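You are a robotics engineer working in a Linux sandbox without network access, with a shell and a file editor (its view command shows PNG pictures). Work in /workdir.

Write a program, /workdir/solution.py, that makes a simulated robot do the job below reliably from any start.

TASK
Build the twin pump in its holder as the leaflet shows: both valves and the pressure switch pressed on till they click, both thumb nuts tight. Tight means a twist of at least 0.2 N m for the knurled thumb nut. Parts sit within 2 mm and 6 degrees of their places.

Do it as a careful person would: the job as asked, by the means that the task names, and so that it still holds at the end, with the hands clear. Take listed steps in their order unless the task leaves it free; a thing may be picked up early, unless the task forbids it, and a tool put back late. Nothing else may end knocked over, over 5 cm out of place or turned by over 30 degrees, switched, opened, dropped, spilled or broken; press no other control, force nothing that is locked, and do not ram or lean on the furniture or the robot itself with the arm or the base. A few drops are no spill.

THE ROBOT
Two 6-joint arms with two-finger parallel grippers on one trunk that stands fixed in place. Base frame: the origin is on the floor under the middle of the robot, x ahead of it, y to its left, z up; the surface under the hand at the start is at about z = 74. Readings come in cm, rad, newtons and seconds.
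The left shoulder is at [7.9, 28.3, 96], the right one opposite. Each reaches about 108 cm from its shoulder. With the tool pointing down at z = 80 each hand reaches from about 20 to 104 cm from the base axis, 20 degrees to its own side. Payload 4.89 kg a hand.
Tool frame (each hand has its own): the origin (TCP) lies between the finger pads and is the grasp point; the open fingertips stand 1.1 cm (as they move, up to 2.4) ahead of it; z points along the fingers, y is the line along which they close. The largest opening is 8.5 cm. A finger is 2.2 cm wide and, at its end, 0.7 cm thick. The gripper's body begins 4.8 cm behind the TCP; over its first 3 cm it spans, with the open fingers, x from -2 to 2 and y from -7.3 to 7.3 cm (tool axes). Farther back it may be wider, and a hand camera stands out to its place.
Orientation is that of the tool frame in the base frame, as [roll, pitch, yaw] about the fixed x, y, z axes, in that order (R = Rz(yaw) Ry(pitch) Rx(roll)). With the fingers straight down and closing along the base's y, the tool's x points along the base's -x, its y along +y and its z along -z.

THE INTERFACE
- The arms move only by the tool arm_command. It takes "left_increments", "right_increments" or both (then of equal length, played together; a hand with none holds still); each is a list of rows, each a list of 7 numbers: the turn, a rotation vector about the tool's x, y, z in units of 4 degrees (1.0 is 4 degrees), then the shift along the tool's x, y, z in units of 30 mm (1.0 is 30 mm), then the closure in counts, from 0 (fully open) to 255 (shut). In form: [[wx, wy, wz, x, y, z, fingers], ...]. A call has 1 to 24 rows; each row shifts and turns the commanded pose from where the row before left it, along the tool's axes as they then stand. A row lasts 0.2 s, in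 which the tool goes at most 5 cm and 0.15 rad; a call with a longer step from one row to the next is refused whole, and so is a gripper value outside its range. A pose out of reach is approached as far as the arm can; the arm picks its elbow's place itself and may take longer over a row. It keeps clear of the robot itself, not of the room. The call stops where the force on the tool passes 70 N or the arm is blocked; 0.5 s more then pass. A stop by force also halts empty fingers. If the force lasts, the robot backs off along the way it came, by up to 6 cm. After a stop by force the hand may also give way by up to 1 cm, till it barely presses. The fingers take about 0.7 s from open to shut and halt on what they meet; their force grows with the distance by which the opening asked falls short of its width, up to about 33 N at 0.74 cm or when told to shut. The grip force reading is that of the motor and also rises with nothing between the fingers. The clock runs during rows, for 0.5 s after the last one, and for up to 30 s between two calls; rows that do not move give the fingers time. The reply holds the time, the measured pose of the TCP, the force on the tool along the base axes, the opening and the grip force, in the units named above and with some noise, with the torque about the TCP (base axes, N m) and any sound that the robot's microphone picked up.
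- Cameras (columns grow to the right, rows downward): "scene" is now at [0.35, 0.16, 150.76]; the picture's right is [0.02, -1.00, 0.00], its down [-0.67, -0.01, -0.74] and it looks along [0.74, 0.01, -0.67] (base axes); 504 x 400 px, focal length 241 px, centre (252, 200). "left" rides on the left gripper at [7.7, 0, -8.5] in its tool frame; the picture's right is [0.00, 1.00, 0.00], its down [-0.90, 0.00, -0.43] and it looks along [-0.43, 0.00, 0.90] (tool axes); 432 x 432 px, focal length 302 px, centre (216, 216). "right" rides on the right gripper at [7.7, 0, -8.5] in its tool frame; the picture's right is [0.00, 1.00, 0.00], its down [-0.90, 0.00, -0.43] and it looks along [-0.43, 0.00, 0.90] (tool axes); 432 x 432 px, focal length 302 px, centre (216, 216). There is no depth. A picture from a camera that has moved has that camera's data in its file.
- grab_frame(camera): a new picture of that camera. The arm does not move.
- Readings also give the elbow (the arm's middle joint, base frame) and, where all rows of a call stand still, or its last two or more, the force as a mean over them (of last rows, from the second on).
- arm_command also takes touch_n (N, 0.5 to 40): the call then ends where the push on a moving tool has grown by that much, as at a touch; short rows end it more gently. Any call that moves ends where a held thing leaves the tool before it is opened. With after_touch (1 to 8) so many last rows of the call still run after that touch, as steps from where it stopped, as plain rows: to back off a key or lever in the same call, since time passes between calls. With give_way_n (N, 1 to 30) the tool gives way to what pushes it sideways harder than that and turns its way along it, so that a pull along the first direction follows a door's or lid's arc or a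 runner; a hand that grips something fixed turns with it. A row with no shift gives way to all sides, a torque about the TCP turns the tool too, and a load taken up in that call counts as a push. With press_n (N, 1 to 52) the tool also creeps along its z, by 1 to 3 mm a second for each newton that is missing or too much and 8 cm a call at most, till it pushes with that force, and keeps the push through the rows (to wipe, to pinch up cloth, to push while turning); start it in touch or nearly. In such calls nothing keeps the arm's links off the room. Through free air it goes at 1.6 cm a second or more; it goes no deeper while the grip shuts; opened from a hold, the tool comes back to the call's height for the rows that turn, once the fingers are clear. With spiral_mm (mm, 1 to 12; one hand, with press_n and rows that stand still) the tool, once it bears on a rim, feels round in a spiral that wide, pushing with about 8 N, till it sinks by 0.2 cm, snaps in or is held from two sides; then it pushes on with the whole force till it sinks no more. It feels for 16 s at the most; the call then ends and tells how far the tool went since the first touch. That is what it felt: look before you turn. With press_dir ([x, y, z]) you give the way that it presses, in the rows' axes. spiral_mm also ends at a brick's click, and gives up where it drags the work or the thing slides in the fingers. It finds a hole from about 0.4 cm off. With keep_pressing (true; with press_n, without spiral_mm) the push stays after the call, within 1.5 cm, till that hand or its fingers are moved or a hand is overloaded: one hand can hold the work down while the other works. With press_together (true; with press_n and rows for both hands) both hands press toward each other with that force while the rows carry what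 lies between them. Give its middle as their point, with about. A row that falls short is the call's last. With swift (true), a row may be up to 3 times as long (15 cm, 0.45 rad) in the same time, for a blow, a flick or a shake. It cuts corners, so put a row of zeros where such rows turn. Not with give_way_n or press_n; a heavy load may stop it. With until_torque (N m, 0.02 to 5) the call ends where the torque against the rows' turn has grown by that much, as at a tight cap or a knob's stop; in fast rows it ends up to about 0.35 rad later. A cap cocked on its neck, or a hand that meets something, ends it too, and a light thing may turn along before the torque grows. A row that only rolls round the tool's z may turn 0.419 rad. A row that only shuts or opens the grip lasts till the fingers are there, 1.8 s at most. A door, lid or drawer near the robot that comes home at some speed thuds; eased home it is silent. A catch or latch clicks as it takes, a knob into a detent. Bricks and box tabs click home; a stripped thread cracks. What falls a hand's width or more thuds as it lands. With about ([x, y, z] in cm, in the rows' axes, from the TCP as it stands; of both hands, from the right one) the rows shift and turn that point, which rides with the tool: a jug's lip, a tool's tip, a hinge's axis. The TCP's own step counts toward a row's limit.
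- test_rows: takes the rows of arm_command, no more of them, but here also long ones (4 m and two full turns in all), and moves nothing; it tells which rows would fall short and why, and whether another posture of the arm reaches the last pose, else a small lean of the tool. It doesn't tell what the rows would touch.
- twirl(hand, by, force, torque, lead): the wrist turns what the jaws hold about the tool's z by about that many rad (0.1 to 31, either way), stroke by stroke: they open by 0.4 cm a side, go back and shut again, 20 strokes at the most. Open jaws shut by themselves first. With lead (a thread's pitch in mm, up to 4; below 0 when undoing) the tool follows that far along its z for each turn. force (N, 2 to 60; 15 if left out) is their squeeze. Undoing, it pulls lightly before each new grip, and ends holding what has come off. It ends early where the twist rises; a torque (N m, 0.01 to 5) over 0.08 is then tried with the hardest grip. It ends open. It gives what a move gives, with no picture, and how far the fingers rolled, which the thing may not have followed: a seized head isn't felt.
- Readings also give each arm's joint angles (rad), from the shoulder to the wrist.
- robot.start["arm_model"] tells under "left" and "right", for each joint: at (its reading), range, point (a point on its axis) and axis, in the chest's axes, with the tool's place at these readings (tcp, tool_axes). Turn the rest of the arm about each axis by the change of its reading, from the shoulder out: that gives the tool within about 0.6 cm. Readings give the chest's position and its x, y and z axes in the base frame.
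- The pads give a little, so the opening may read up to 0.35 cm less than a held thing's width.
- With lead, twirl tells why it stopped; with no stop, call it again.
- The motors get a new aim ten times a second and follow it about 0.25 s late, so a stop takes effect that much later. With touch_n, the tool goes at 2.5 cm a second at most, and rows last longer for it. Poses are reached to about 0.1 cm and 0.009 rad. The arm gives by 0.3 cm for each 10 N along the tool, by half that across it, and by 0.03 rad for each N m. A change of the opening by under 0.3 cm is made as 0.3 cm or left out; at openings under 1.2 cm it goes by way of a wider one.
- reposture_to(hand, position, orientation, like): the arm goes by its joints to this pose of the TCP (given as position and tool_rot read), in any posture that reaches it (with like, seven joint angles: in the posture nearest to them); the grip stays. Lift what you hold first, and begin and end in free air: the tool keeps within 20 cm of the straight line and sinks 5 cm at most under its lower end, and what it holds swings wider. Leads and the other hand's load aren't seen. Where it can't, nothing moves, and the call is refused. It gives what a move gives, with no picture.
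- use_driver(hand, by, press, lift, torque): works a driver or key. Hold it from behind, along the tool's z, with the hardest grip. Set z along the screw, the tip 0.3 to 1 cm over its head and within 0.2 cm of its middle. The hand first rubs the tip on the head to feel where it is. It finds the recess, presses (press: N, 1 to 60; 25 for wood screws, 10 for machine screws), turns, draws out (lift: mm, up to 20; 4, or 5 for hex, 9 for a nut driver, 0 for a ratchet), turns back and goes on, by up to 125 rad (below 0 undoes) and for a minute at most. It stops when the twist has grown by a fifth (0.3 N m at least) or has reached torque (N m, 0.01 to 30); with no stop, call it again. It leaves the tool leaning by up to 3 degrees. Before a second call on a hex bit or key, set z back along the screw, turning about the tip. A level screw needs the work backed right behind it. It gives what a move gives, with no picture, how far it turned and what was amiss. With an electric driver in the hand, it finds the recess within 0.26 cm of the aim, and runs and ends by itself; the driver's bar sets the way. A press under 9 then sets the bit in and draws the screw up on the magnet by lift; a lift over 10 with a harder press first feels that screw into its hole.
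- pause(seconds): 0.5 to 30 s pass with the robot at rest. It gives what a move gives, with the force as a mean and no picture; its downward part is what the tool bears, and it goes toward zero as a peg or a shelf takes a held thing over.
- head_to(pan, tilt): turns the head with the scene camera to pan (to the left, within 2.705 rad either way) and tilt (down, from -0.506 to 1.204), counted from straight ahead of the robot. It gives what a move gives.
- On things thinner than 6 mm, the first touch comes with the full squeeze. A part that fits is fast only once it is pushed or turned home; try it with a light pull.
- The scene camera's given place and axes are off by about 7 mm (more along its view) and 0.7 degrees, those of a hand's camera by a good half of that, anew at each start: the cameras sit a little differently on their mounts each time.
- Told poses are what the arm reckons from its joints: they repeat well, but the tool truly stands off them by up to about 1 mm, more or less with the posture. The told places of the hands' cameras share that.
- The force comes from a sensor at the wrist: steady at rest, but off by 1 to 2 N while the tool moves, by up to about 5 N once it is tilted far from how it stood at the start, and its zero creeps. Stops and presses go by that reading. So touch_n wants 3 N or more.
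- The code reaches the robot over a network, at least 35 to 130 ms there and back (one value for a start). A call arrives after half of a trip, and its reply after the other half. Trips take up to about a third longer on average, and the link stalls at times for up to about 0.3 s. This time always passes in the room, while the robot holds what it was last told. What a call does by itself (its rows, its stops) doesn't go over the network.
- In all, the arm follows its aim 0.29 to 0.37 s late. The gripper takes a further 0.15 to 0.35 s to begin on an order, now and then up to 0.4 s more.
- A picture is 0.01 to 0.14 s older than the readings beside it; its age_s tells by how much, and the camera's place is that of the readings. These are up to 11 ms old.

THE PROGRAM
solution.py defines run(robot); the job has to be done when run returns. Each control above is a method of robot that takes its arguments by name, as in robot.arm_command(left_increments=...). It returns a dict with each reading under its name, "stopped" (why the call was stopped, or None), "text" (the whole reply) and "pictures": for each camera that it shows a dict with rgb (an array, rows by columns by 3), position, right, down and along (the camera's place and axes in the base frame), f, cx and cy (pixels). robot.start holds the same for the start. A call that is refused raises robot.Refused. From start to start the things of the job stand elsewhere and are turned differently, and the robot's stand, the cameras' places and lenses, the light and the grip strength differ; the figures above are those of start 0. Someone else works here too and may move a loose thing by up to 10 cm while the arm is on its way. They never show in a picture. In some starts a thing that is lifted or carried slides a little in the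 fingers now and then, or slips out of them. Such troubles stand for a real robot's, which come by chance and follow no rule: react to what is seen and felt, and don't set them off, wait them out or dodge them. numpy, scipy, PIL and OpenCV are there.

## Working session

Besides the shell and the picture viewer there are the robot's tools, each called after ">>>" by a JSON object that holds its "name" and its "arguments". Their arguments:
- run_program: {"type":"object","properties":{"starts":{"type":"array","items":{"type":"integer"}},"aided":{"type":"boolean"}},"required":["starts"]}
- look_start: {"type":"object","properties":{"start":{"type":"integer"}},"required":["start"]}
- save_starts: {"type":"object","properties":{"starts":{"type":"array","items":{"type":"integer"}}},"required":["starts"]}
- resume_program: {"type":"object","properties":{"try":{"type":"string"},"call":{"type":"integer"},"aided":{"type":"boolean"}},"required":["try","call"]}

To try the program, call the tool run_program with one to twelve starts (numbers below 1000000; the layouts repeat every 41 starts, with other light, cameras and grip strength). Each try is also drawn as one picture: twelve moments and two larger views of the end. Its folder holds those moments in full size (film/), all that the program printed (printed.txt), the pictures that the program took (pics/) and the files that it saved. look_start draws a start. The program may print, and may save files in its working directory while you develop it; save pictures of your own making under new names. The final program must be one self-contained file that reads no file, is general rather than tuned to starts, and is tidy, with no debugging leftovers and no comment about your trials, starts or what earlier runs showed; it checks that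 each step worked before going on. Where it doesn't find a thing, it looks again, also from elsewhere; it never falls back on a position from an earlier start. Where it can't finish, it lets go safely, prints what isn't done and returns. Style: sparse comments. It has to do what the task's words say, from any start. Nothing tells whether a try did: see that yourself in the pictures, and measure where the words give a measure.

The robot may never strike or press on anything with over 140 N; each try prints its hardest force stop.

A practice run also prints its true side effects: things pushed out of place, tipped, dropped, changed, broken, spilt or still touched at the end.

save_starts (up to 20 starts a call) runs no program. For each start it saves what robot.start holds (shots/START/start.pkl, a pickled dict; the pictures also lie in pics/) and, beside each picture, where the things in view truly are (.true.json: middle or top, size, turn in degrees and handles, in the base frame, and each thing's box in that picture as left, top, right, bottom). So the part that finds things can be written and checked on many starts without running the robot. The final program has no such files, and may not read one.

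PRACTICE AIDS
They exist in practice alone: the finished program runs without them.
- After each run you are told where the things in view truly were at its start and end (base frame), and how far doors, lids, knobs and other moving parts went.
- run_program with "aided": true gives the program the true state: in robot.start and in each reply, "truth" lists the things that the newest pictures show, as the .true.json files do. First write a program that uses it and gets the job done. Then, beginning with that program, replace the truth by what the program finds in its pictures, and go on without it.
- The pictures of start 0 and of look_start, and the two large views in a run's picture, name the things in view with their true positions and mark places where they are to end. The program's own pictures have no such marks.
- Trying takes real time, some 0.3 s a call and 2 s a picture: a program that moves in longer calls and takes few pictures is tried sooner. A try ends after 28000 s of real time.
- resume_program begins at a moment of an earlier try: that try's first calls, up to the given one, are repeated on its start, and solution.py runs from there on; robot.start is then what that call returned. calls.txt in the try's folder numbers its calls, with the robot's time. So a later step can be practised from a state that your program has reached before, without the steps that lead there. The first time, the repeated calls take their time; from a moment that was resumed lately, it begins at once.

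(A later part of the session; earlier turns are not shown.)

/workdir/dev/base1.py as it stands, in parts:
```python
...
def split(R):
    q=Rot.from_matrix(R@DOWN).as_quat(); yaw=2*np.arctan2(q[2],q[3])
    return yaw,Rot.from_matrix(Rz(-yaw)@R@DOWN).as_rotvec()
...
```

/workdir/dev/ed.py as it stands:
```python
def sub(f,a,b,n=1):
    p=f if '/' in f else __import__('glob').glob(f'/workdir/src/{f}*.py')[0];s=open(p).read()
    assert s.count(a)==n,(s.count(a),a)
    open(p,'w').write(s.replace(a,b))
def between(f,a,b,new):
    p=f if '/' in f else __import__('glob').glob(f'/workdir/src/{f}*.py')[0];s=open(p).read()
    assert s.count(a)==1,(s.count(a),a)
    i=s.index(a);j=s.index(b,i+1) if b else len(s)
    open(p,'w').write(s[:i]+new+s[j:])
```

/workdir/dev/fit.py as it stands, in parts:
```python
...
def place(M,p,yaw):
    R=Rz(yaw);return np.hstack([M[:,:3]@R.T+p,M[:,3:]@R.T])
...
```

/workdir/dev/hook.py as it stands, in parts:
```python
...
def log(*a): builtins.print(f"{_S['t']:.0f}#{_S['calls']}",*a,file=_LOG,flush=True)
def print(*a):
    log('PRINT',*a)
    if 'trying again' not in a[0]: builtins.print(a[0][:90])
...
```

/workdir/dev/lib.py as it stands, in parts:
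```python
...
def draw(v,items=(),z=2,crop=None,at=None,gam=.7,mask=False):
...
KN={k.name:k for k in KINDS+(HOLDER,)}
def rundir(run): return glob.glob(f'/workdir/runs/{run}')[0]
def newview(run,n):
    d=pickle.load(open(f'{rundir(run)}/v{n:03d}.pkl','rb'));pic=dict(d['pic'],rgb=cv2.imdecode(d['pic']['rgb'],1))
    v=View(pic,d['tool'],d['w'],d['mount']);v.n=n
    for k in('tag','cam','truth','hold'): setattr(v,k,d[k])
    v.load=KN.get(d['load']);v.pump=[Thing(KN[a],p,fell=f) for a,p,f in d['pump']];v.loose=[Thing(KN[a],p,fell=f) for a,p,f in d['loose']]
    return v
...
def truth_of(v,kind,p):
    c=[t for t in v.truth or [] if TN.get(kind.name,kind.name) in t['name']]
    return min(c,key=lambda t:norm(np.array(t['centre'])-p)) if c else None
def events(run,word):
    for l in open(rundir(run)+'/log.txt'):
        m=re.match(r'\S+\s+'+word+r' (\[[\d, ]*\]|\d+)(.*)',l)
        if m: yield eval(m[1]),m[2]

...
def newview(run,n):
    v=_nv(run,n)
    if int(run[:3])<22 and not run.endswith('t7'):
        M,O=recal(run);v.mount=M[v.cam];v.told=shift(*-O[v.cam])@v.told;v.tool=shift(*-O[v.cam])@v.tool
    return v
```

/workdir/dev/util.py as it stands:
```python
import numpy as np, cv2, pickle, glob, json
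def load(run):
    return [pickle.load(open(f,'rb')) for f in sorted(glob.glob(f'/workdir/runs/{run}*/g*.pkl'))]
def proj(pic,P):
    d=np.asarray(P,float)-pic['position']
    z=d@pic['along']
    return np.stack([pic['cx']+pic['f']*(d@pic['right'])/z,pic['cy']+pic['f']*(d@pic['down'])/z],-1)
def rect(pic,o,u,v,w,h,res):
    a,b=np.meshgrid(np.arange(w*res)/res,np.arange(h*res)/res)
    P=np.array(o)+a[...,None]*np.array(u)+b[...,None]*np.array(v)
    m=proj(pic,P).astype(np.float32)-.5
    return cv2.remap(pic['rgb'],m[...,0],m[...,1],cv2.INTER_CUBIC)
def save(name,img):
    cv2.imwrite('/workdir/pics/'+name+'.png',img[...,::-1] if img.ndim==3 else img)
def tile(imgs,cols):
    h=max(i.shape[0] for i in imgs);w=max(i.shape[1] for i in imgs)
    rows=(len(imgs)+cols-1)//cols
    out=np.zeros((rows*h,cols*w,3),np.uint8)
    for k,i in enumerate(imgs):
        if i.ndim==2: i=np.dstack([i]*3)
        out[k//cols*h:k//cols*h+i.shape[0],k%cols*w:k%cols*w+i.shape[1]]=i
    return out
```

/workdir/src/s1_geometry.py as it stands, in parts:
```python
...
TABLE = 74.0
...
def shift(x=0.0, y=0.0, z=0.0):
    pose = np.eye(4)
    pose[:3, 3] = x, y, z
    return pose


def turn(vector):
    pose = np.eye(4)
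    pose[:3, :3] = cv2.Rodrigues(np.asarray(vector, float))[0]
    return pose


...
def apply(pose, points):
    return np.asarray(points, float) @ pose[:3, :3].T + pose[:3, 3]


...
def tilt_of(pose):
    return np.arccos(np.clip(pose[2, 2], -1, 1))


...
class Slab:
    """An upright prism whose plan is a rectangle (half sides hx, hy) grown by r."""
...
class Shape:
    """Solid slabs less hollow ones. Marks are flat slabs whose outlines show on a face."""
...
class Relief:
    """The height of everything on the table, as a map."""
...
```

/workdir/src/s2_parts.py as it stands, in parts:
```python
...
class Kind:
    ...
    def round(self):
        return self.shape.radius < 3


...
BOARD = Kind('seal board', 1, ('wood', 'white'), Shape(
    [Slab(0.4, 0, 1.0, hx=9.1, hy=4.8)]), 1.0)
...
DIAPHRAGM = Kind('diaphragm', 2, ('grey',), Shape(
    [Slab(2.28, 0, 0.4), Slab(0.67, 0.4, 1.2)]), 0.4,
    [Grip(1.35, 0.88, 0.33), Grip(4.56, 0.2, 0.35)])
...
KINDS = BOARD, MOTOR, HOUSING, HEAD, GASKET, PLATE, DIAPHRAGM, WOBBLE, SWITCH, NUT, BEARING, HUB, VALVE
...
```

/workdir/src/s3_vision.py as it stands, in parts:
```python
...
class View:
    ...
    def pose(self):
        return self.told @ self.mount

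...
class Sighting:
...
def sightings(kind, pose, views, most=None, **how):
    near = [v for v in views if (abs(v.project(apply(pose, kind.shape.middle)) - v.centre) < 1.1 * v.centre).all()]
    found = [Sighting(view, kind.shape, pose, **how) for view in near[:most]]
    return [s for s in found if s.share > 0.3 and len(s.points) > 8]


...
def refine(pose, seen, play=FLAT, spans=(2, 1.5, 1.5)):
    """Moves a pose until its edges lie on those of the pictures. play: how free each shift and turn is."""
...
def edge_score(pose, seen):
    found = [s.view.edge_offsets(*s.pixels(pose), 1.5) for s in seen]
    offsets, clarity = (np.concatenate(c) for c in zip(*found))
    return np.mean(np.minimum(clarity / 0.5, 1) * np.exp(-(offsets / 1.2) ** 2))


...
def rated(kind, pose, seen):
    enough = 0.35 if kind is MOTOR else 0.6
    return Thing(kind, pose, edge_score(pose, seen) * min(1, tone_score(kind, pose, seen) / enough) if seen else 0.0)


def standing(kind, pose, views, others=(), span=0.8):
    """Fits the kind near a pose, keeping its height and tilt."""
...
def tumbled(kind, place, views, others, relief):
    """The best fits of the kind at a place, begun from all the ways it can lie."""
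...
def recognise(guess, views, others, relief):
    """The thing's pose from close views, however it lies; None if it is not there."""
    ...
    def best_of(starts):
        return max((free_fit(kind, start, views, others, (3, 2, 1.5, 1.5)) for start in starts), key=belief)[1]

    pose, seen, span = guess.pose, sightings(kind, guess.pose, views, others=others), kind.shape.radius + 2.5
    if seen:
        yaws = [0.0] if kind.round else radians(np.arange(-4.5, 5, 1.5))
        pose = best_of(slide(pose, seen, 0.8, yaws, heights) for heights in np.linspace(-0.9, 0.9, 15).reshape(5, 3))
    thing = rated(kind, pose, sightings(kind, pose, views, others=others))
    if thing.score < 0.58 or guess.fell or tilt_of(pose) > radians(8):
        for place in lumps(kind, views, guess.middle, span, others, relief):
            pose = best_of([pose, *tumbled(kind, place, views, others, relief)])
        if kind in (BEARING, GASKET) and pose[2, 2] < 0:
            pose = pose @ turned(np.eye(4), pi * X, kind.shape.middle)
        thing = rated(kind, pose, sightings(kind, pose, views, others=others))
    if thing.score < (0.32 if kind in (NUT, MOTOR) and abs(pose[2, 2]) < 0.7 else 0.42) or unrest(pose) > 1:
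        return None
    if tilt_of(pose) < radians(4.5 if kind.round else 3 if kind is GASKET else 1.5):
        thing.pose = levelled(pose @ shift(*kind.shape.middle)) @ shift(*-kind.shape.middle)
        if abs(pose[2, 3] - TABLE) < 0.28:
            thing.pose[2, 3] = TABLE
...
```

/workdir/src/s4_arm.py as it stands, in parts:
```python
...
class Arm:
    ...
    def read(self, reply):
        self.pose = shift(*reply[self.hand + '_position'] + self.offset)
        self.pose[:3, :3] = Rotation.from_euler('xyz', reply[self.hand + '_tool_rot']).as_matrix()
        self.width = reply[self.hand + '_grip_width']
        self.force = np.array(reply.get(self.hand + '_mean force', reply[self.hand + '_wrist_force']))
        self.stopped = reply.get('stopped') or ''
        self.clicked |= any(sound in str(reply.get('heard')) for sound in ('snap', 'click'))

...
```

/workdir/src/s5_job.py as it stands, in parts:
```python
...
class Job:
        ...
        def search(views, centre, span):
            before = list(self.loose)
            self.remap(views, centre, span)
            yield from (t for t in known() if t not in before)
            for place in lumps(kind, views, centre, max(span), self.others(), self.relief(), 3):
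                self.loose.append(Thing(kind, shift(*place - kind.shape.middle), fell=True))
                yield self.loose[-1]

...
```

View /workdir/pics/t.png

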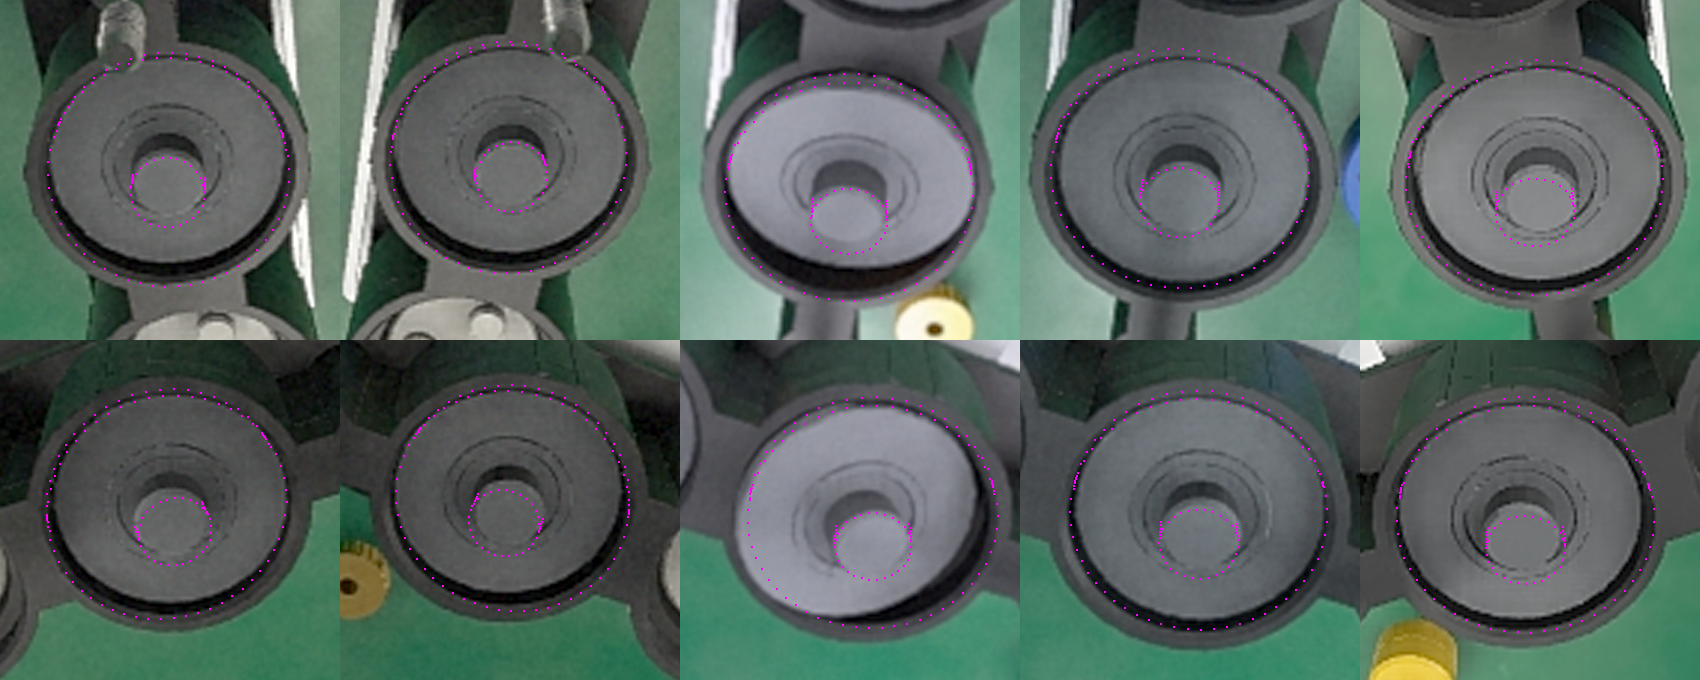

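```bash
cd /workdir/dev && cat lib.py | head -120
```

```text
import glob,pickle,time,sys
for _f in sorted(glob.glob('/workdir/src/s[0-9]*.py')): exec(compile(open(_f).read(),_f,'exec'))
from util import save,tile
np.set_printoptions(precision=3,suppress=True,linewidth=170)
NAMES={'motor':MOTOR,'drive hub':HUB,'bearing':BEARING,'wobble':WOBBLE,'housing':HOUSING,'diaphragm':DIAPHRAGM,'valve plate':PLATE,'umbrella':VALVE,'gasket':GASKET,'pump head':HEAD,'nut':NUT,'switch':SWITCH,'board':BOARD}
def kind_of(n):
    return next((k for s,k in NAMES.items() if s in n),None)
def oldviews(run,mounts=None):
    mounts=mounts or {'left':np.eye(4),'right':np.eye(4)};V=[]
    for f in sorted(glob.glob(f'/workdir/runs/{run}/g*.pkl')):
        d=pickle.load(open(f,'rb'));T=np.eye(4);T[:3,:3]=d['R'];T[:3,3]=d['p']
        v=View(d['pic'],T,d['w'],mounts[d['cam']]);v.tag=d['tag'];v.cam=d['cam'];v.truth=d['truth'];V.append(v)
    return V,mounts
def truths(V):
    out={}
    for v in V:
        for t in v.truth or []: out[(t['name'],round(t['centre'][0]),round(t['centre'][1]))]=t
    return list(out.values())
def draw(v,items=(),z=2,crop=None,at=None,gam=.7,mask=False):
    im=cv2.resize(v.rgb,None,fx=z,fy=z,interpolation=cv2.INTER_CUBIC);im=(255*(im/255.)**gam).astype(np.uint8)
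    if mask:
        c,_=cv2.findContours(cv2.resize(v.clear,None,fx=z,fy=z),cv2.RETR_LIST,cv2.CHAIN_APPROX_NONE);cv2.drawContours(im,c,-1,(255,255,0),1)
    U=None
    for P in items:
        U=(v.project(P)+.5)*z
        for u in U.astype(int):
            if 0<=u[0]<im.shape[1]-1 and 0<=u[1]<im.shape[0]-1: im[u[1]:u[1]+1+(z>2),u[0]:u[0]+1+(z>2)]=(255,0,255)
    if crop:
        c=((v.project(at)+.5)*z if at is not None else (U.min(0)+U.max(0))/2).astype(int);x0=np.clip(c[0]-crop//2,0,im.shape[1]-crop);y0=np.clip(c[1]-crop//2,0,im.shape[0]-crop);im=im[y0:y0+crop,x0:x0+crop]
    return np.ascontiguousarray(im)
def label(im,s):
    cv2.putText(im,s,(3,14),0,.45,(255,255,255),1);return im
KN={k.name:k for k in KINDS+(HOLDER,)}
def rundir(run): return glob.glob(f'/workdir/runs/{run}')[0]
def newview(run,n):
    d=pickle.load(open(f'{rundir(run)}/v{n:03d}.pkl','rb'));pic=dict(d['pic'],rgb=cv2.imdecode(d['pic']['rgb'],1))
    v=View(pic,d['tool'],d['w'],d['mount']);v.n=n
    for k in('tag','cam','truth','hold'): setattr(v,k,d[k])
    v.load=KN.get(d['load']);v.pump=[Thing(KN[a],p,fell=f) for a,p,f in d['pump']];v.loose=[Thing(KN[a],p,fell=f) for a,p,f in d['loose']]
    return v
def edges_of(t,v,whole=False): return apply(t.pose,t.kind.shape.edges(apply(inv(t.pose),v.eye))[0])
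import re
TN={'thumb nut':'nut'}
def truth_of(v,kind,p):
    c=[t for t in v.truth or [] if TN.get(kind.name,kind.name) in t['name']]
    return min(c,key=lambda t:norm(np.array(t['centre'])-p)) if c else None
def events(run,word):
    for l in open(rundir(run)+'/log.txt'):
        m=re.match(r'\S+\s+'+word+r' (\[[\d, ]*\]|\d+)(.*)',l)
        if m: yield eval(m[1]),m[2]

_nv=newview
@lru_cache(None)
def recal(run):
    V=[_nv(run,n) for n in range(36)];M={'left':np.eye(4),'right':np.eye(4)};O={}
    for v in V: v.mount=M[v.cam]
    h=max([standing(HOLDER,p,V[:24],span=1.5) for p in blobs(HOLDER,V[:24],[72,0],(30,45),TABLE,3)],key=lambda t:t.score)
    for cam in ('right','left'):
        h.pose,s=calibrate(M[cam],[v for v in V[24:] if v.cam==cam and v.tag not in('scan','views_of')],h.pose);p=h.pose[:3,3]
        O[cam]=np.append(p[:2]-[round((p[0]-4.5)/5)*5+4.5,round(p[1]/5)*5],0)
    return M,O
def newview(run,n):
    v=_nv(run,n)
    if int(run[:3])<22 and not run.endswith('t7'):
        M,O=recal(run);v.mount=M[v.cam];v.told=shift(*-O[v.cam])@v.told;v.tool=shift(*-O[v.cam])@v.tool
    return v
```

```bash
cd /workdir/dev && cat > t18.py <<'E'
# overlay of the diaphragm at its TRUE pose, with candidate rings
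from lib import *
ims=[]
def ring(T,r,z):
    a=np.linspace(0,2*pi,40);return apply(T,np.stack([r*np.cos(a),r*np.sin(a),0*a+z],1))
for run,ns in [('028_start20',[125,126]),('023_start23',[137,138]),('021_start9',[118,119])]:
    k=DIAPHRAGM;V=[newview(run,n) for n in ns]
    g=max([x for x in V[0].loose if x.kind is k],key=lambda t:t.pose[2,3]);t=truth_of(V[0],k,g.middle);print(t)
    T=shift(*t['centre'][:2],t['foot_top_z'][0])
    ims+=[draw(v,[ring(T,2.28,.4),ring(T,.67,1.2),ring(T,1.25,.4)],z=5,crop=520,at=g.middle) for v in V]
save('t',tile(ims[::2]+ims[1::2],3))
E
python3 t18.py
```

```text
{'name': 'twin pump diaphragm', 'centre': [74.5, -2.2, 84.4], 'size': [4.6, 4.6, 1.2], 'yaw': -41.0, 'tilt': 0, 'foot_top_z': [83.8, 85.0]}
{'name': 'twin pump diaphragm', 'centre': [74.5, -3.0, 84.4], 'size': [4.6, 4.6, 1.2], 'yaw': -101.0, 'tilt': 0, 'foot_top_z': [83.8, 85.0]}
{'name': 'twin pump diaphragm', 'centre': [69.4, -12.1, 84.4], 'size': [4.6, 4.6, 1.2], 'yaw': 35.0, 'tilt': 0, 'foot_top_z': [83.8, 85.0]}
```

View /workdir/pics/t.png

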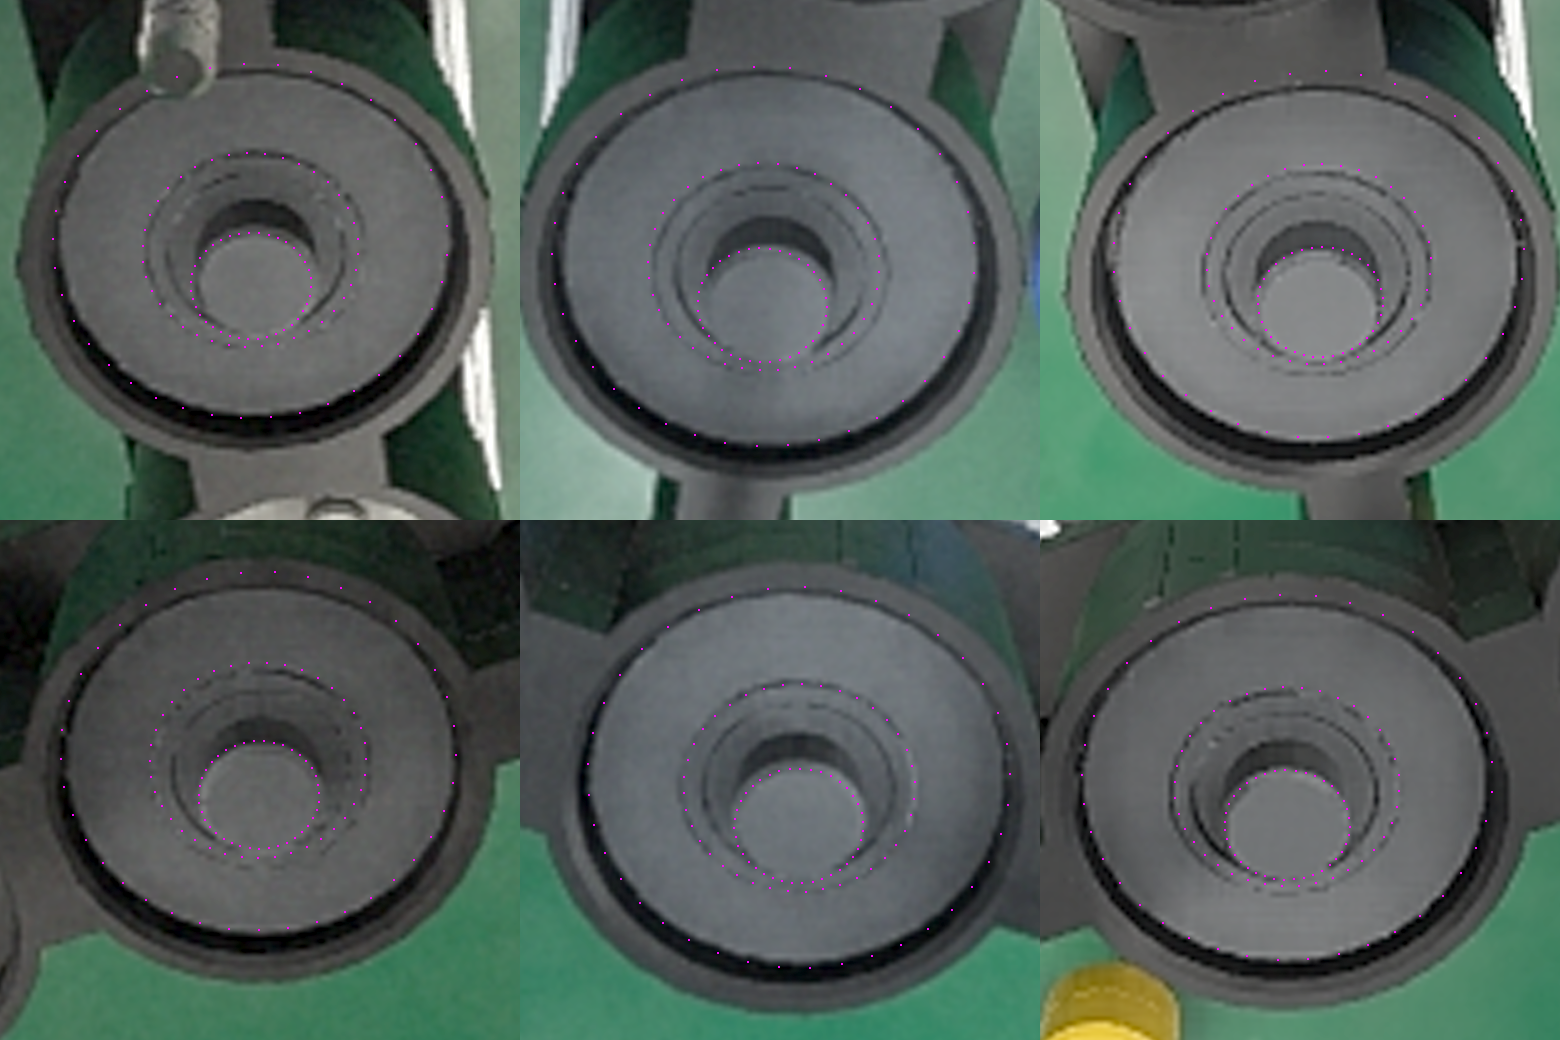

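```bash
cd /workdir/dev && cat > t19.py <<'E'
# diaphragm model variants over all recorded inspections
from lib import *
from multiprocessing import Pool
cv2.setNumThreads(1)
VAR={'old':Shape([Slab(2.28,0,.4),Slab(.67,.4,1.2)]),
 'r23':Shape([Slab(2.23,0,.4),Slab(.67,.4,1.2)]),
 'r23+foot':Shape([Slab(2.23,0,.4),Slab(.67,.4,1.2)],(),[Slab(.7,.2,.4)]),
 'r25+foot':Shape([Slab(2.25,0,.4),Slab(.67,.4,1.2)],(),[Slab(.7,.2,.4)]),
 'r25+foot+ring':Shape([Slab(2.25,0,.4),Slab(.67,.4,1.2)],(),[Slab(.7,.2,.4),Slab(1.25,.2,.4)]),
}
def one(run):
  out=[];G=np.load(rundir(run)+'/ground.npy');k=DIAPHRAGM
  for ns,rest in events(run,'seen'):
    if not rest.strip().startswith(k.name) or 'None' in rest or 'TRUE' not in rest: continue
    p=np.array(re.search(r'\[(.*?)\]',rest)[1].split(),float);V=[newview(run,n) for n in ns];t=truth_of(V[-1],k,p+k.shape.middle)
    c=np.array(t['centre'])
    if norm((c-p)[:2])>1.5: continue
    g=min([x for x in V[0].loose if x.kind is k],key=lambda x:norm(x.middle-c));oth=[x for x in V[0].pump+V[0].loose if x is not g];R=Relief(oth,G);row={}
    for n,s in VAR.items():
        k.shape=s;r=recognise(g,V,oth,R)
        row[n]=[*(r.middle-c),np.degrees(tilt_of(r.pose))-t['tilt'],r.score] if r else [9,9,9,99,0]
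    out.append((run,ns,c[2]>80,row))
  return out
runs=[d.split('/')[-1] for a in ('021','023','027','028') for d in sorted(glob.glob(f'/workdir/runs/{a}*')) if '021_start7' not in d]
R=sum(Pool(2).map(one,runs,1),[])
for seat in (0,1):
  for n in VAR:
    A=np.array([r[3][n] for r in R if r[2]==seat]);bad=(abs(A[:,2])>.2)|(norm(A[:,:2],axis=1)>.17)|(abs(A[:,3])>4)
    print(seat,n,len(A),'bad',bad.sum(),'mean',A[~bad].mean(0).round(3),'sd',A[~bad].std(0).round(3))
    for r,a in zip([r for r in R if r[2]==seat],A):
        if (abs(a[2])>.2)|(norm(a[:2])>.17)|(abs(a[3])>4): print('     ',r[0],r[1],a.round(2))
E
time python3 t19.py
```

```text
0 old 67 bad 0 mean [ 0.014 -0.041  0.     0.     0.654] sd [0.049 0.053 0.    0.    0.035]
0 r23 67 bad 0 mean [ 0.003 -0.025  0.     0.     0.762] sd [0.044 0.047 0.    0.    0.032]
0 r23+foot 67 bad 0 mean [ 0.003 -0.025  0.     0.     0.748] sd [0.044 0.048 0.    0.    0.03 ]
0 r25+foot 67 bad 1 mean [ 0.009 -0.032  0.     0.     0.728] sd [0.044 0.048 0.    0.    0.031]
      028_start17 [138, 139, 140] [ 9.  9.  9. 99.  0.]
0 r25+foot+ring 67 bad 2 mean [ 0.008 -0.03   0.     0.     0.662] sd [0.045 0.047 0.    0.    0.033]
      021_start8 [124, 125, 126] [ 9.  9.  9. 99.  0.]
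      028_start17 [138, 139, 140] [ 9.  9.  9. 99.  0.]
1 old 63 bad 8 mean [-0.007 -0.007 -0.008  0.     0.709] sd [0.05  0.046 0.045 0.    0.046]
      021_start6 [185, 186] [-0.03 -0.08  0.79  6.19  0.57]
      021_start9 [118, 119] [ 0.13 -0.11  0.74  0.    0.58]
      023_start19 [139, 140] [-0.14 -0.12 -0.04  0.    0.69]
      023_start19 [148, 149] [-0.11 -0.17 -0.1   0.    0.74]
      023_start23 [137, 138] [-0.    0.05  0.27  0.    0.63]
      028_start20 [125, 126] [ 0.06 -0.01  0.45  8.55  0.65]
      028_start20 [128, 129] [ 0.03  0.03  0.43 10.69  0.62]
      028_start22 [134, 135] [ -0.01  -0.16   0.19 -17.     0.62]
1 r23 63 bad 2 mean [ 0.002 -0.003  0.076  0.     0.763] sd [0.052 0.049 0.042 0.    0.045]
      028_start20 [128, 129] [ 0.04  0.1   0.58 12.79  0.62]
      028_start22 [134, 135] [ -0.02  -0.12   0.17 -17.     0.64]
1 r23+foot 63 bad 3 mean [-0.    -0.001  0.092  0.     0.747] sd [0.047 0.044 0.041 0.    0.038]
      023_start19 [139, 140] [-0.15 -0.12  0.08  0.    0.75]
      023_start19 [148, 149] [-0.08 -0.16  0.05  0.    0.76]
      028_start22 [134, 135] [ -0.02  -0.11   0.18 -17.     0.64]
1 r25+foot 63 bad 2 mean [-0.003 -0.008  0.052  0.     0.721] sd [0.054 0.049 0.037 0.    0.041]
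      023_start19 [139, 140] [-0.16 -0.13  0.04  0.    0.71]
      028_start22 [134, 135] [ -0.03  -0.12   0.16 -17.     0.61]
1 r25+foot+ring 63 bad 2 mean [-0.001 -0.002  0.046  0.     0.644] sd [0.05  0.048 0.036 0.    0.038]
      023_start19 [139, 140] [-0.14 -0.1   0.02  0.    0.67]
      028_start22 [134, 135] [ -0.03  -0.12   0.13 -17.     0.55]
real	1m39.000s
user	3m14.536s
sys	0m0.923s
```

```bash
cd /workdir/dev && python3 - <<'E'
import re
s=open('t19.py').read()
i=s.index("VAR={");j=s.index("def one")
s=s[:i]+'''VAR={f'{r} {z} {kr} {foot}':Shape([Slab(r,0,z),Slab(kr,z,1.2)],(),[Slab(kr+.02,.2,z)]*foot) for r,z,kr,foot in [(2.22,.45,.66,0),(2.22,.45,.66,1),(2.23,.45,.67,1),(2.21,.48,.65,1),(2.22,.42,.65,1),(2.23,.43,.64,0)]}
'''+s[j:]
open('t19.py','w').write(s)
E
time python3 t19.py
```

```text
0 2.22 0.45 0.66 0 67 bad 0 mean [ 0.002 -0.022  0.     0.     0.762] sd [0.044 0.048 0.    0.    0.032]
0 2.22 0.45 0.66 1 67 bad 0 mean [ 0.001 -0.02   0.     0.     0.762] sd [0.043 0.048 0.    0.    0.032]
0 2.23 0.45 0.67 1 67 bad 1 mean [ 0.004 -0.023  0.     0.     0.759] sd [0.042 0.047 0.    0.    0.029]
      028_start17 [138, 139, 140] [ 9.  9.  9. 99.  0.]
0 2.21 0.48 0.65 1 67 bad 0 mean [-0.001 -0.016  0.     0.     0.75 ] sd [0.043 0.049 0.    0.    0.034]
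0 2.22 0.42 0.65 1 67 bad 0 mean [ 0.001 -0.021  0.     0.     0.762] sd [0.043 0.048 0.    0.    0.034]
0 2.23 0.43 0.64 0 67 bad 1 mean [ 0.004 -0.028  0.     0.     0.763] sd [0.044 0.048 0.    0.    0.031]
      028_start17 [138, 139, 140] [ 9.  9.  9. 99.  0.]
1 2.22 0.45 0.66 0 63 bad 2 mean [-0.001 -0.003  0.058  0.     0.789] sd [0.048 0.048 0.039 0.    0.042]
      028_start20 [128, 129] [0.03 0.08 0.34 8.83 0.62]
      028_start22 [134, 135] [  0.    -0.1    0.21 -17.     0.64]
1 2.22 0.45 0.66 1 63 bad 0 mean [-0.002 -0.     0.055 -0.045  0.784] sd [0.048 0.046 0.039 0.353 0.038]
1 2.23 0.45 0.67 1 63 bad 1 mean [-0.003 -0.     0.04  -0.044  0.77 ] sd [0.048 0.045 0.04  0.343 0.04 ]
      023_start19 [139, 140] [-0.14 -0.11  0.02  0.    0.76]
1 2.21 0.48 0.65 1 63 bad 0 mean [-0.     0.004  0.043 -0.062  0.792] sd [0.048 0.046 0.042 0.489 0.038]
1 2.22 0.42 0.65 1 63 bad 1 mean [-0.001 -0.     0.08   0.     0.778] sd [0.048 0.046 0.041 0.    0.038]
      028_start22 [134, 135] [ -0.03   0.07   0.29 -17.     0.61]
1 2.23 0.43 0.64 0 63 bad 3 mean [ 0.    -0.006  0.062  0.     0.771] sd [0.05  0.049 0.038 0.    0.046]
      023_start19 [139, 140] [-0.13 -0.13  0.06  0.    0.76]
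      028_start20 [128, 129] [0.04 0.09 0.66 9.17 0.56]
      028_start22 [134, 135] [ -0.03  -0.12   0.13 -17.     0.66]
real	1m49.792s
user	3m36.751s
sys	0m0.993s
```

```bash
cd /workdir/dev && python3 - <<'E'
from ed import *
sub('s2',"[Slab(2.28, 0, 0.4), Slab(0.67, 0.4, 1.2)]), 0.4,","[Slab(2.22, 0, 0.45), Slab(0.66, 0.45, 1.2)], marks=[Slab(0.68, 0.2, 0.45)]), 0.45,")
E
grep -n "138, 139" ../runs/028_start17/log.txt; grep -n "124, 125, 126" ../runs/021_start8/log.txt
cat > t20.py <<'E'
from lib import *
import lib
run,ns='028_start17',[138,139,140]
k=DIAPHRAGM;V=[newview(run,n) for n in ns];G=np.load(rundir(run)+'/ground.npy')
g=[x for x in V[0].loose if x.kind is k and x.fell][0];oth=[x for x in V[0].pump+V[0].loose if x is not g]
ff=lib.free_fit
def free(kind,pose,views,others,spans):
    r=ff(kind,pose,views,others,spans)
    if len(spans)==4: print('  ',round(r[0],1),r[1][:3,3],round(np.degrees(tilt_of(r[1]))),round(rated(kind,r[1],sightings(kind,r[1],views,others=others)).score,2))
    return r
lib.free_fit=free
for s in (k.shape,Shape([Slab(2.23,0,.45),Slab(.67,.45,1.2)],(),[Slab(.69,.2,.45)])):
    k.shape=s;r=recognise(g,V,oth,Relief(oth,G));print(g.pose[:3,3],r and (r.pose[:3,3],r.score),truth_of(V[0],k,g.middle))
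save('t',tile([draw(v,[],z=1) for v in V],3))
E
python3 t20.py
```

```text
108:766#373  seen [138, 139, 140] diaphragm fell [75.94 16.3  74.  ] y24.8 t0.0 s0.61 TRUE [76.0, 16.3] 74.0 y-37 t0
106:624#334  seen [124, 125, 126] diaphragm fell [57.23  3.8  74.  ] y16.5 t0.0 s0.66 TRUE [57.2, 3.8] 74.0 y91 t0
   -131.1 [75.911 10.918 73.099] 5 0.01
   -122.7 [75.381 11.903 73.927] 2 0.02
   -117.1 [75.333 11.872 74.474] 7 0.04
   -115.9 [75.338 11.88  74.541] 9 0.04
   -117.5 [75.345 11.875 74.608] 11 0.04
   -115.3 [75.342 11.883 74.649] 13 0.04
   176.8 [75.917 16.327 74.002] 1 0.69
   110.1 [75.934 16.308 74.566] 175 0.71
   47.1 [75.782 16.097 74.14 ] 19 0.41
   17.7 [76.037 15.886 74.274] 29 0.34
   8.7 [75.557 15.818 75.135] 146 0.33
[75.907 11.839 74.014] (array([75.926, 16.323, 74.   ]), np.float64(0.6902782842825367)) {'name': 'twin pump diaphragm', 'centre': [76.0, 16.3, 74.6], 'size': [4.6, 4.6, 1.2], 'yaw': -37.0, 'tilt': 0, 'foot_top_z': [74.0, 75.2]}
   -124.2 [75.438 11.531 73.49 ] 3 0.01
   -121.6 [75.39  11.896 73.943] 1 0.03
   -115.3 [75.351 11.871 74.522] 8 0.04
   -115.7 [75.351 11.87  74.528] 9 0.04
   -117.8 [75.352 11.875 74.669] 12 0.04
   -116.7 [75.348 11.859 74.595] 12 0.04
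   107.5 [75.93  16.31  74.578] 175 0.7
   34.4 [75.738 16.014 74.2  ] 24 0.39
   9.6 [75.541 15.808 75.129] 145 0.33
   3.8 [75.872 15.735 74.445] 34 0.31
   0.6 [75.854 16.004 74.739] 147 0.3
[75.907 11.839 74.014] None {'name': 'twin pump diaphragm', 'centre': [76.0, 16.3, 74.6], 'size': [4.6, 4.6, 1.2], 'yaw': -37.0, 'tilt': 0, 'foot_top_z': [74.0, 75.2]}
```

View /workdir/pics/t.png

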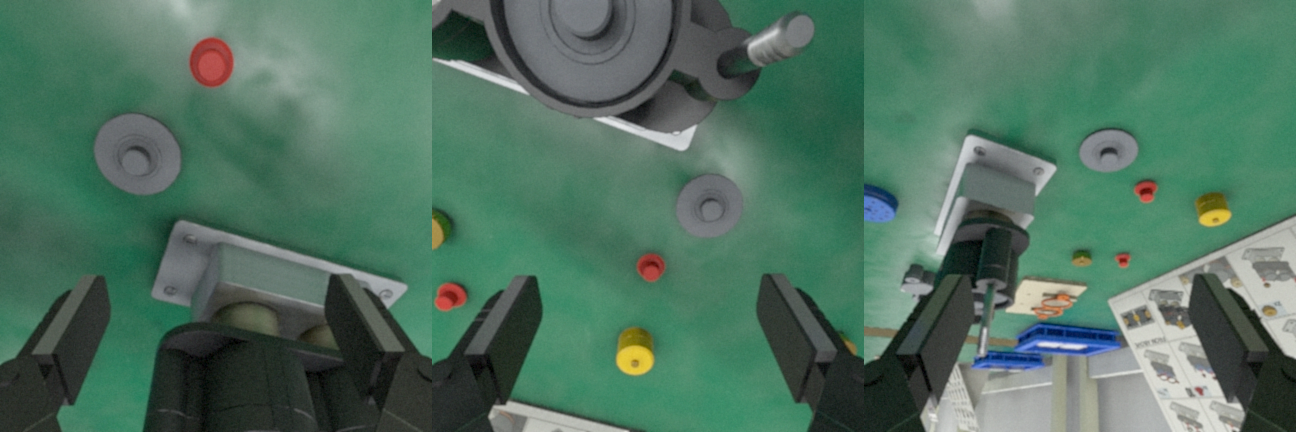

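```bash
cd /workdir/dev && python3 - <<'E'
from ed import *
sub('s3',"""            pose = best_of([pose, *tumbled(kind, place, views, others, relief)])
""","""            upright = standing(kind, shift(*place[:2], TABLE), views, others).pose
            pose = best_of([pose, upright, *tumbled(kind, place, views, others, relief)])
""")
E
python3 t20.py | grep name; time python3 t16.py 2>&1 | tail -30; time python3 t8.py 028 | tail
```

```text
[75.907 11.839 74.014] (array([75.924, 16.324, 74.   ]), np.float64(0.6938208750044408)) {'name': 'twin pump diaphragm', 'centre': [76.0, 16.3, 74.6], 'size': [4.6, 4.6, 1.2], 'yaw': -37.0, 'tilt': 0, 'foot_top_z': [74.0, 75.2]}
[75.907 11.839 74.014] (array([75.922, 16.324, 74.   ]), np.float64(0.6964374368532499)) {'name': 'twin pump diaphragm', 'centre': [76.0, 16.3, 74.6], 'size': [4.6, 4.6, 1.2], 'yaw': -37.0, 'tilt': 0, 'foot_top_z': [74.0, 75.2]}
022_start7 [86, 87, 88] thumb nut (array([64.11, 14.46, 75.26]), 93, np.float64(0.42)) 1.7
022_start7 [125, 126, 127] thumb nut (array([64.13, 14.4 , 75.33]), 91, np.float64(0.48)) 1.8
022_start5 [83, 84, 85] thumb nut (array([68.17, 10.73, 75.33]), 91, np.float64(0.48)) 1.6
022_start5 [169, 170] pump head (array([ 84.23, -17.09,  75.46]), 179, np.float64(0.67)) 5.9
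022_start5 [165, 166, 167] pump head (array([ 84.07, -16.99,  75.53]), 179, np.float64(0.61)) 8.9
022_start7 [213, 214] pump head (array([ 82.71, -12.75,  75.47]), 179, np.float64(0.62)) 5.2
022_start7 [209, 210, 211] pump head (array([ 82.73, -12.74,  75.45]), 179, np.float64(0.63)) 7.6
022_start5 [108, 109, 110] drive housing (array([ 59.37, -32.65,  75.8 ]), 0, np.float64(0.65)) 9.4
022_start7 [152, 153, 154] drive housing (array([ 53.21, -13.88,  75.8 ]), 0, np.float64(0.71)) 9.3
022_start7 [74, 75, 76] umbrella valve (array([65.5 , -2.27, 74.93]), 111, np.float64(0.54)) 1.4
022_start5 [45, 46, 47] drive hub (array([63.11,  7.83, 74.91]), 121, np.float64(0.61)) 1.4
023_start23 [210, 211, 212] thumb nut (array([67.22,  7.39, 74.68]), 178, np.float64(0.66)) 1.8
026_start5 [100, 101, 102] motor unit (array([77.12, 41.21, 76.74]), 83, np.float64(0.57)) 6.4
026_start21 [137, 138, 139] motor unit (array([60.53, 26.97, 76.61]), 83, np.float64(0.47)) 6.3
026_start10 [57, 58] motor unit (array([82.57, 29.55, 76.61]), 88, np.float64(0.36)) 4.2
026_start21 [81, 82] wobble plate (array([70.11, 19.93, 74.89]), 179, np.float64(0.72)) 1.0
025_start4 [97, 98, 99] motor unit (array([50.57, 51.63, 76.53]), 92, np.float64(0.37)) 6.5
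026_start21 [85, 86] wobble plate (array([70.05, 19.9 , 74.86]), 179, np.float64(0.75)) 1.0
026_start21 [76, 77, 78] wobble plate (array([69.57, 19.63, 75.88]), 89, np.float64(0.56)) 1.4
025_start21 [113, 114, 115] pressure switch (array([77.08, 13.01, 75.57]), 91, np.float64(0.5)) 1.6
028_start17 [40, 41, 42] valve plate 74.0 [-0.03  0.02  0.  ] t0 s0.54
028_start21 [47, 48, 49] valve plate 74.0 [ 0.09 -0.07  0.  ] t0 s0.51
028_start21 [50, 51] valve plate 74.0 [ 0.08 -0.06  0.  ] t0 s0.51
028_start21 [54, 55, 56] valve plate 74.0 [0.1  0.04 0.  ] t0 s0.53
028_start21 [71, 72] drive hub 81.2 [ 0.02 -0.04  0.22] t0 s0.80
028_start21 [156, 157] valve plate 74.0 [0.08 0.04 0.  ] t0 s0.55
028_start21 [179, 180] umbrella valve 85.2 [-0.04  0.03  0.12] t5 s0.61
028_start22 [222, 223] thumb nut 87.9 [0.02 0.02 0.07] t0 s0.50
028_start43 [166, 167] valve plate 74.0 [ 0.05 -0.01  0.  ] t0 s0.54
537
real	0m43.647s
user	1m22.003s
sys	0m3.274s

real	3m13.312s
user	5m56.667s
sys	0m19.062s
```

```bash
cd /workdir/dev && cat > t21.py <<'E'
# tunes radii/heights of the shapes on recorded close views
from lib import *
from multiprocessing import Pool
import copy
cv2.setNumThreads(1)
runs=[d.split('/')[-1] for d in sorted(glob.glob('/workdir/runs/028*'))]
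def tune(name):
  k=KN[name];C=[]
  for run in runs:
    for ns,rest in events(run,'seen'):
      if not rest.strip().startswith(k.name) or 'None' in rest or 'TRUE' not in rest: continue
      p=np.array(re.search(r'\[(.*?)\]',rest)[1].split(),float);V=[newview(run,n) for n in ns];t=truth_of(V[-1],k,p+k.shape.middle)
      T=shift(*p[:2],t['foot_top_z'][0])@turn(radians(float(re.search(r'y(-?[\d.]+)',rest[rest.index(']'):])[1]))*Z)
      if t['tilt']>1 or norm((np.array(t['centre'])-p)[:2])>.3: continue
      C.append((V,T,[x for x in V[0].pump+V[0].loose if not(x.kind is k and norm((x.pose-T)[:2,3])<2) and norm((x.pose-T)[:2,3])<14]))
  C=[C[i] for i in np.random.default_rng(0).permutation(len(C))[:24]]
  def score(sh):
    k.shape=sh;S=[]
    for V,T,o in C:
      s=sightings(k,T,V,others=o)
      if s: S.append(edge_score(refine(T,s,(1,1,.003,1e-5,1e-5,.2)),s))
    return np.mean(S)
  sh=k.shape;best=s0=score(sh);ch={}
  for rnd in range(2):
    L=[*sh.solids,*sh.holes,*sh.marks]
    keys=[('r',v) for v in {s.r for s in L if s.r>.1}]+[('z',v) for v in {z for s in L for z in (s.z0,s.z1) if z>0}]
    for a,v in keys:
      for d in (-.03,.03):
        cur=v
        while abs(cur-v)<.1:
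          G=copy.deepcopy([list(sh.solids),list(sh.holes),list(sh.marks)])
          for s in sum(G,[]):
            for f in (['r'] if a=='r' else ['z0','z1']):
              if abs(getattr(s,f)-cur)<1e-6: setattr(s,f,round(cur+d,3))
          n=Shape(*G);sc=score(n)
          if sc>best+.004: sh,best,cur=n,sc,round(cur+d,3)
          else: break
        if cur!=v: ch[(a,v)]=(cur,round(float(best),3));break
  print(name,len(C),round(s0,3),'->',round(best,3),ch,flush=True)
Pool(2).map(tune,[k.name for k in KINDS[::-1] if k is not BOARD],1)
E
time python3 t21.py
```

```text
drive hub 24 0.647 -> 0.688 {('z', 0.9): (0.96, 0.66), ('z', 1.7): (1.79, 0.688)}
umbrella valve 24 0.746 -> 0.761 {('r', 1.0): (0.97, 0.755), ('z', 1.5): (1.53, 0.761)}
bearing 24 0.707 -> 0.806 {('r', 1.27): (1.24, 0.712), ('z', 0.8): (0.92, 0.806)}
thumb nut 24 0.683 -> 0.792 {('r', 1.27): (1.24, 0.734), ('z', 0.4): (0.52, 0.76), ('z', 1.42): (1.48, 0.787), ('z', 0.52): (0.55, 0.792)}
wobble plate 24 0.817 -> 0.817 {}
pressure switch 24 0.719 -> 0.803 {('r', 0.31): (0.28, 0.723), ('r', 1.41): (1.38, 0.763), ('z', 2.08): (2.14, 0.787), ('z', 2.5): (2.56, 0.803)}
diaphragm 24 0.752 -> 0.765 {('z', 0.45): (0.48, 0.765)}
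valve plate 24 0.624 -> 0.766 {('r', 0.28): (0.25, 0.634), ('r', 2.28): (2.25, 0.732), ('z', 0.9): (0.93, 0.766)}
gasket 24 0.705 -> 0.735 {('r', 2.35): (2.32, 0.735)}
pump head 24 0.629 -> 0.662 {('r', 2.7): (2.67, 0.652), ('z', 3.1): (3.04, 0.662)}
drive housing 24 0.637 -> 0.703 {('r', 0.9): (0.87, 0.649), ('r', 1.95): (1.98, 0.659), ('r', 2.69): (2.66, 0.668), ('r', 2.35): (2.41, 0.703)}
motor unit 24 0.635 -> 0.684 {('r', 0.3): (0.27, 0.651), ('r', 0.25): (0.22, 0.669), ('z', 6.4): (6.37, 0.674), ('z', 7.9): (7.84, 0.684)}
real	2m6.508s
user	3m41.682s
sys	0m0.525s
```

```bash
cd /workdir/dev && cat > t22.py <<'E'
from lib import *
import collections
S={}
for n in range(24):
    for t in newview('028_start10',n).truth or []: S[t['name']]=t['size']
print(S)
D=collections.defaultdict(list);Q=collections.defaultdict(list)
for d in sorted(glob.glob(f'/workdir/runs/{sys.argv[1]}*')):
    for l in open(d+'/log.txt'):
        if ' == ' in l: k=re.sub(r' -?[\d.]+$','',l.split(' == ')[1].strip())
        if ' lower ok' in l: D[k].append(np.array(re.search(r'\[(.*?)\]',l)[1].split(),float))
        if '  SEATED' in l: Q[k].append(np.array(re.search(r'\[(.*?)\]',l)[1].split(),float))
for k in D:
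    A,B=np.array(D[k]),np.array(Q[k]);print(f'{k:16}',len(A),'lower z',A[:,2].mean().round(2),A[:,2].min().round(2),A[:,2].max().round(2),'| seated z',B[:,2].mean().round(2),B[:,2].min().round(2),B[:,2].max().round(2),'xy',norm(B[:,:2],axis=1).mean().round(2),norm(B[:,:2],axis=1).max().round(2))
E
python3 t22.py 028
```

```text
{'twin motor unit': [15.4, 5.2, 13.9], 'wobble plate': [3.6, 3.6, 1.5], 'twin pump diaphragm': [4.6, 4.6, 1.2], 'valve plate': [4.6, 4.6, 1.4], 'drive housing': [15.4, 5.4, 3.6], 'head gasket': [15.4, 5.4, 0.4], 'twin pump head': [15.4, 7.6, 3.1], 'knurled thumb nut': [2.6, 2.6, 1.4], 'umbrella valve': [2.0, 2.0, 1.5], 'pressure switch': [2.8, 2.8, 2.5], 'hub bearing': [2.6, 2.6, 0.8], 'brass drive hub': [2.0, 2.0, 1.7], 'leaflet': [42.0, 19.3, 26.5], 'seal board': [19.0, 10.4, 1.7], 'motor cover': [9.0, 6.0, 2.6], 'twin pump bench stock tray': [17.0, 23.0, 4.5]}
motor unit       12 lower z 0.02 -0.01 0.03 | seated z -0.01 -0.21 0.08 xy 0.06 0.12
drive hub        24 lower z -0.01 -0.03 0.04 | seated z 0.1 0.04 0.16 xy 0.04 0.08
bearing          24 lower z 0.0 -0.03 0.12 | seated z 0.01 -0.08 0.09 xy 0.05 0.09
wobble plate     24 lower z 0.01 -0.02 0.06 | seated z -0.0 -0.06 0.05 xy 0.05 0.1
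drive housing    12 lower z -0.05 -0.08 0.02 | seated z -0.0 -0.05 0.05 xy 0.04 0.11
diaphragm        25 lower z -0.0 -0.21 0.34 | seated z 0.04 -0.09 0.12 xy 0.07 0.15
valve plate      24 lower z -0.02 -0.05 0.01 | seated z 0.03 -0.18 0.15 xy 0.08 0.15
umbrella valve   24 lower z 0.15 0.05 0.42 | seated z 0.06 0.02 0.14 xy 0.02 0.04
gasket           12 lower z 0.96 0.74 1.19 | seated z 0.02 -0.02 0.06 xy 0.02 0.06
pump head        12 lower z -0.04 -0.07 -0.01 | seated z -0.03 -0.13 0.03 xy 0.04 0.06
thumb nut        24 lower z 0.57 0.53 0.6 | seated z 0.3 -0.03 0.78 xy 0.09 0.28
pressure switch  12 lower z 0.12 0.09 0.16 | seated z 0.13 0.03 0.23 xy 0.04 0.09
```

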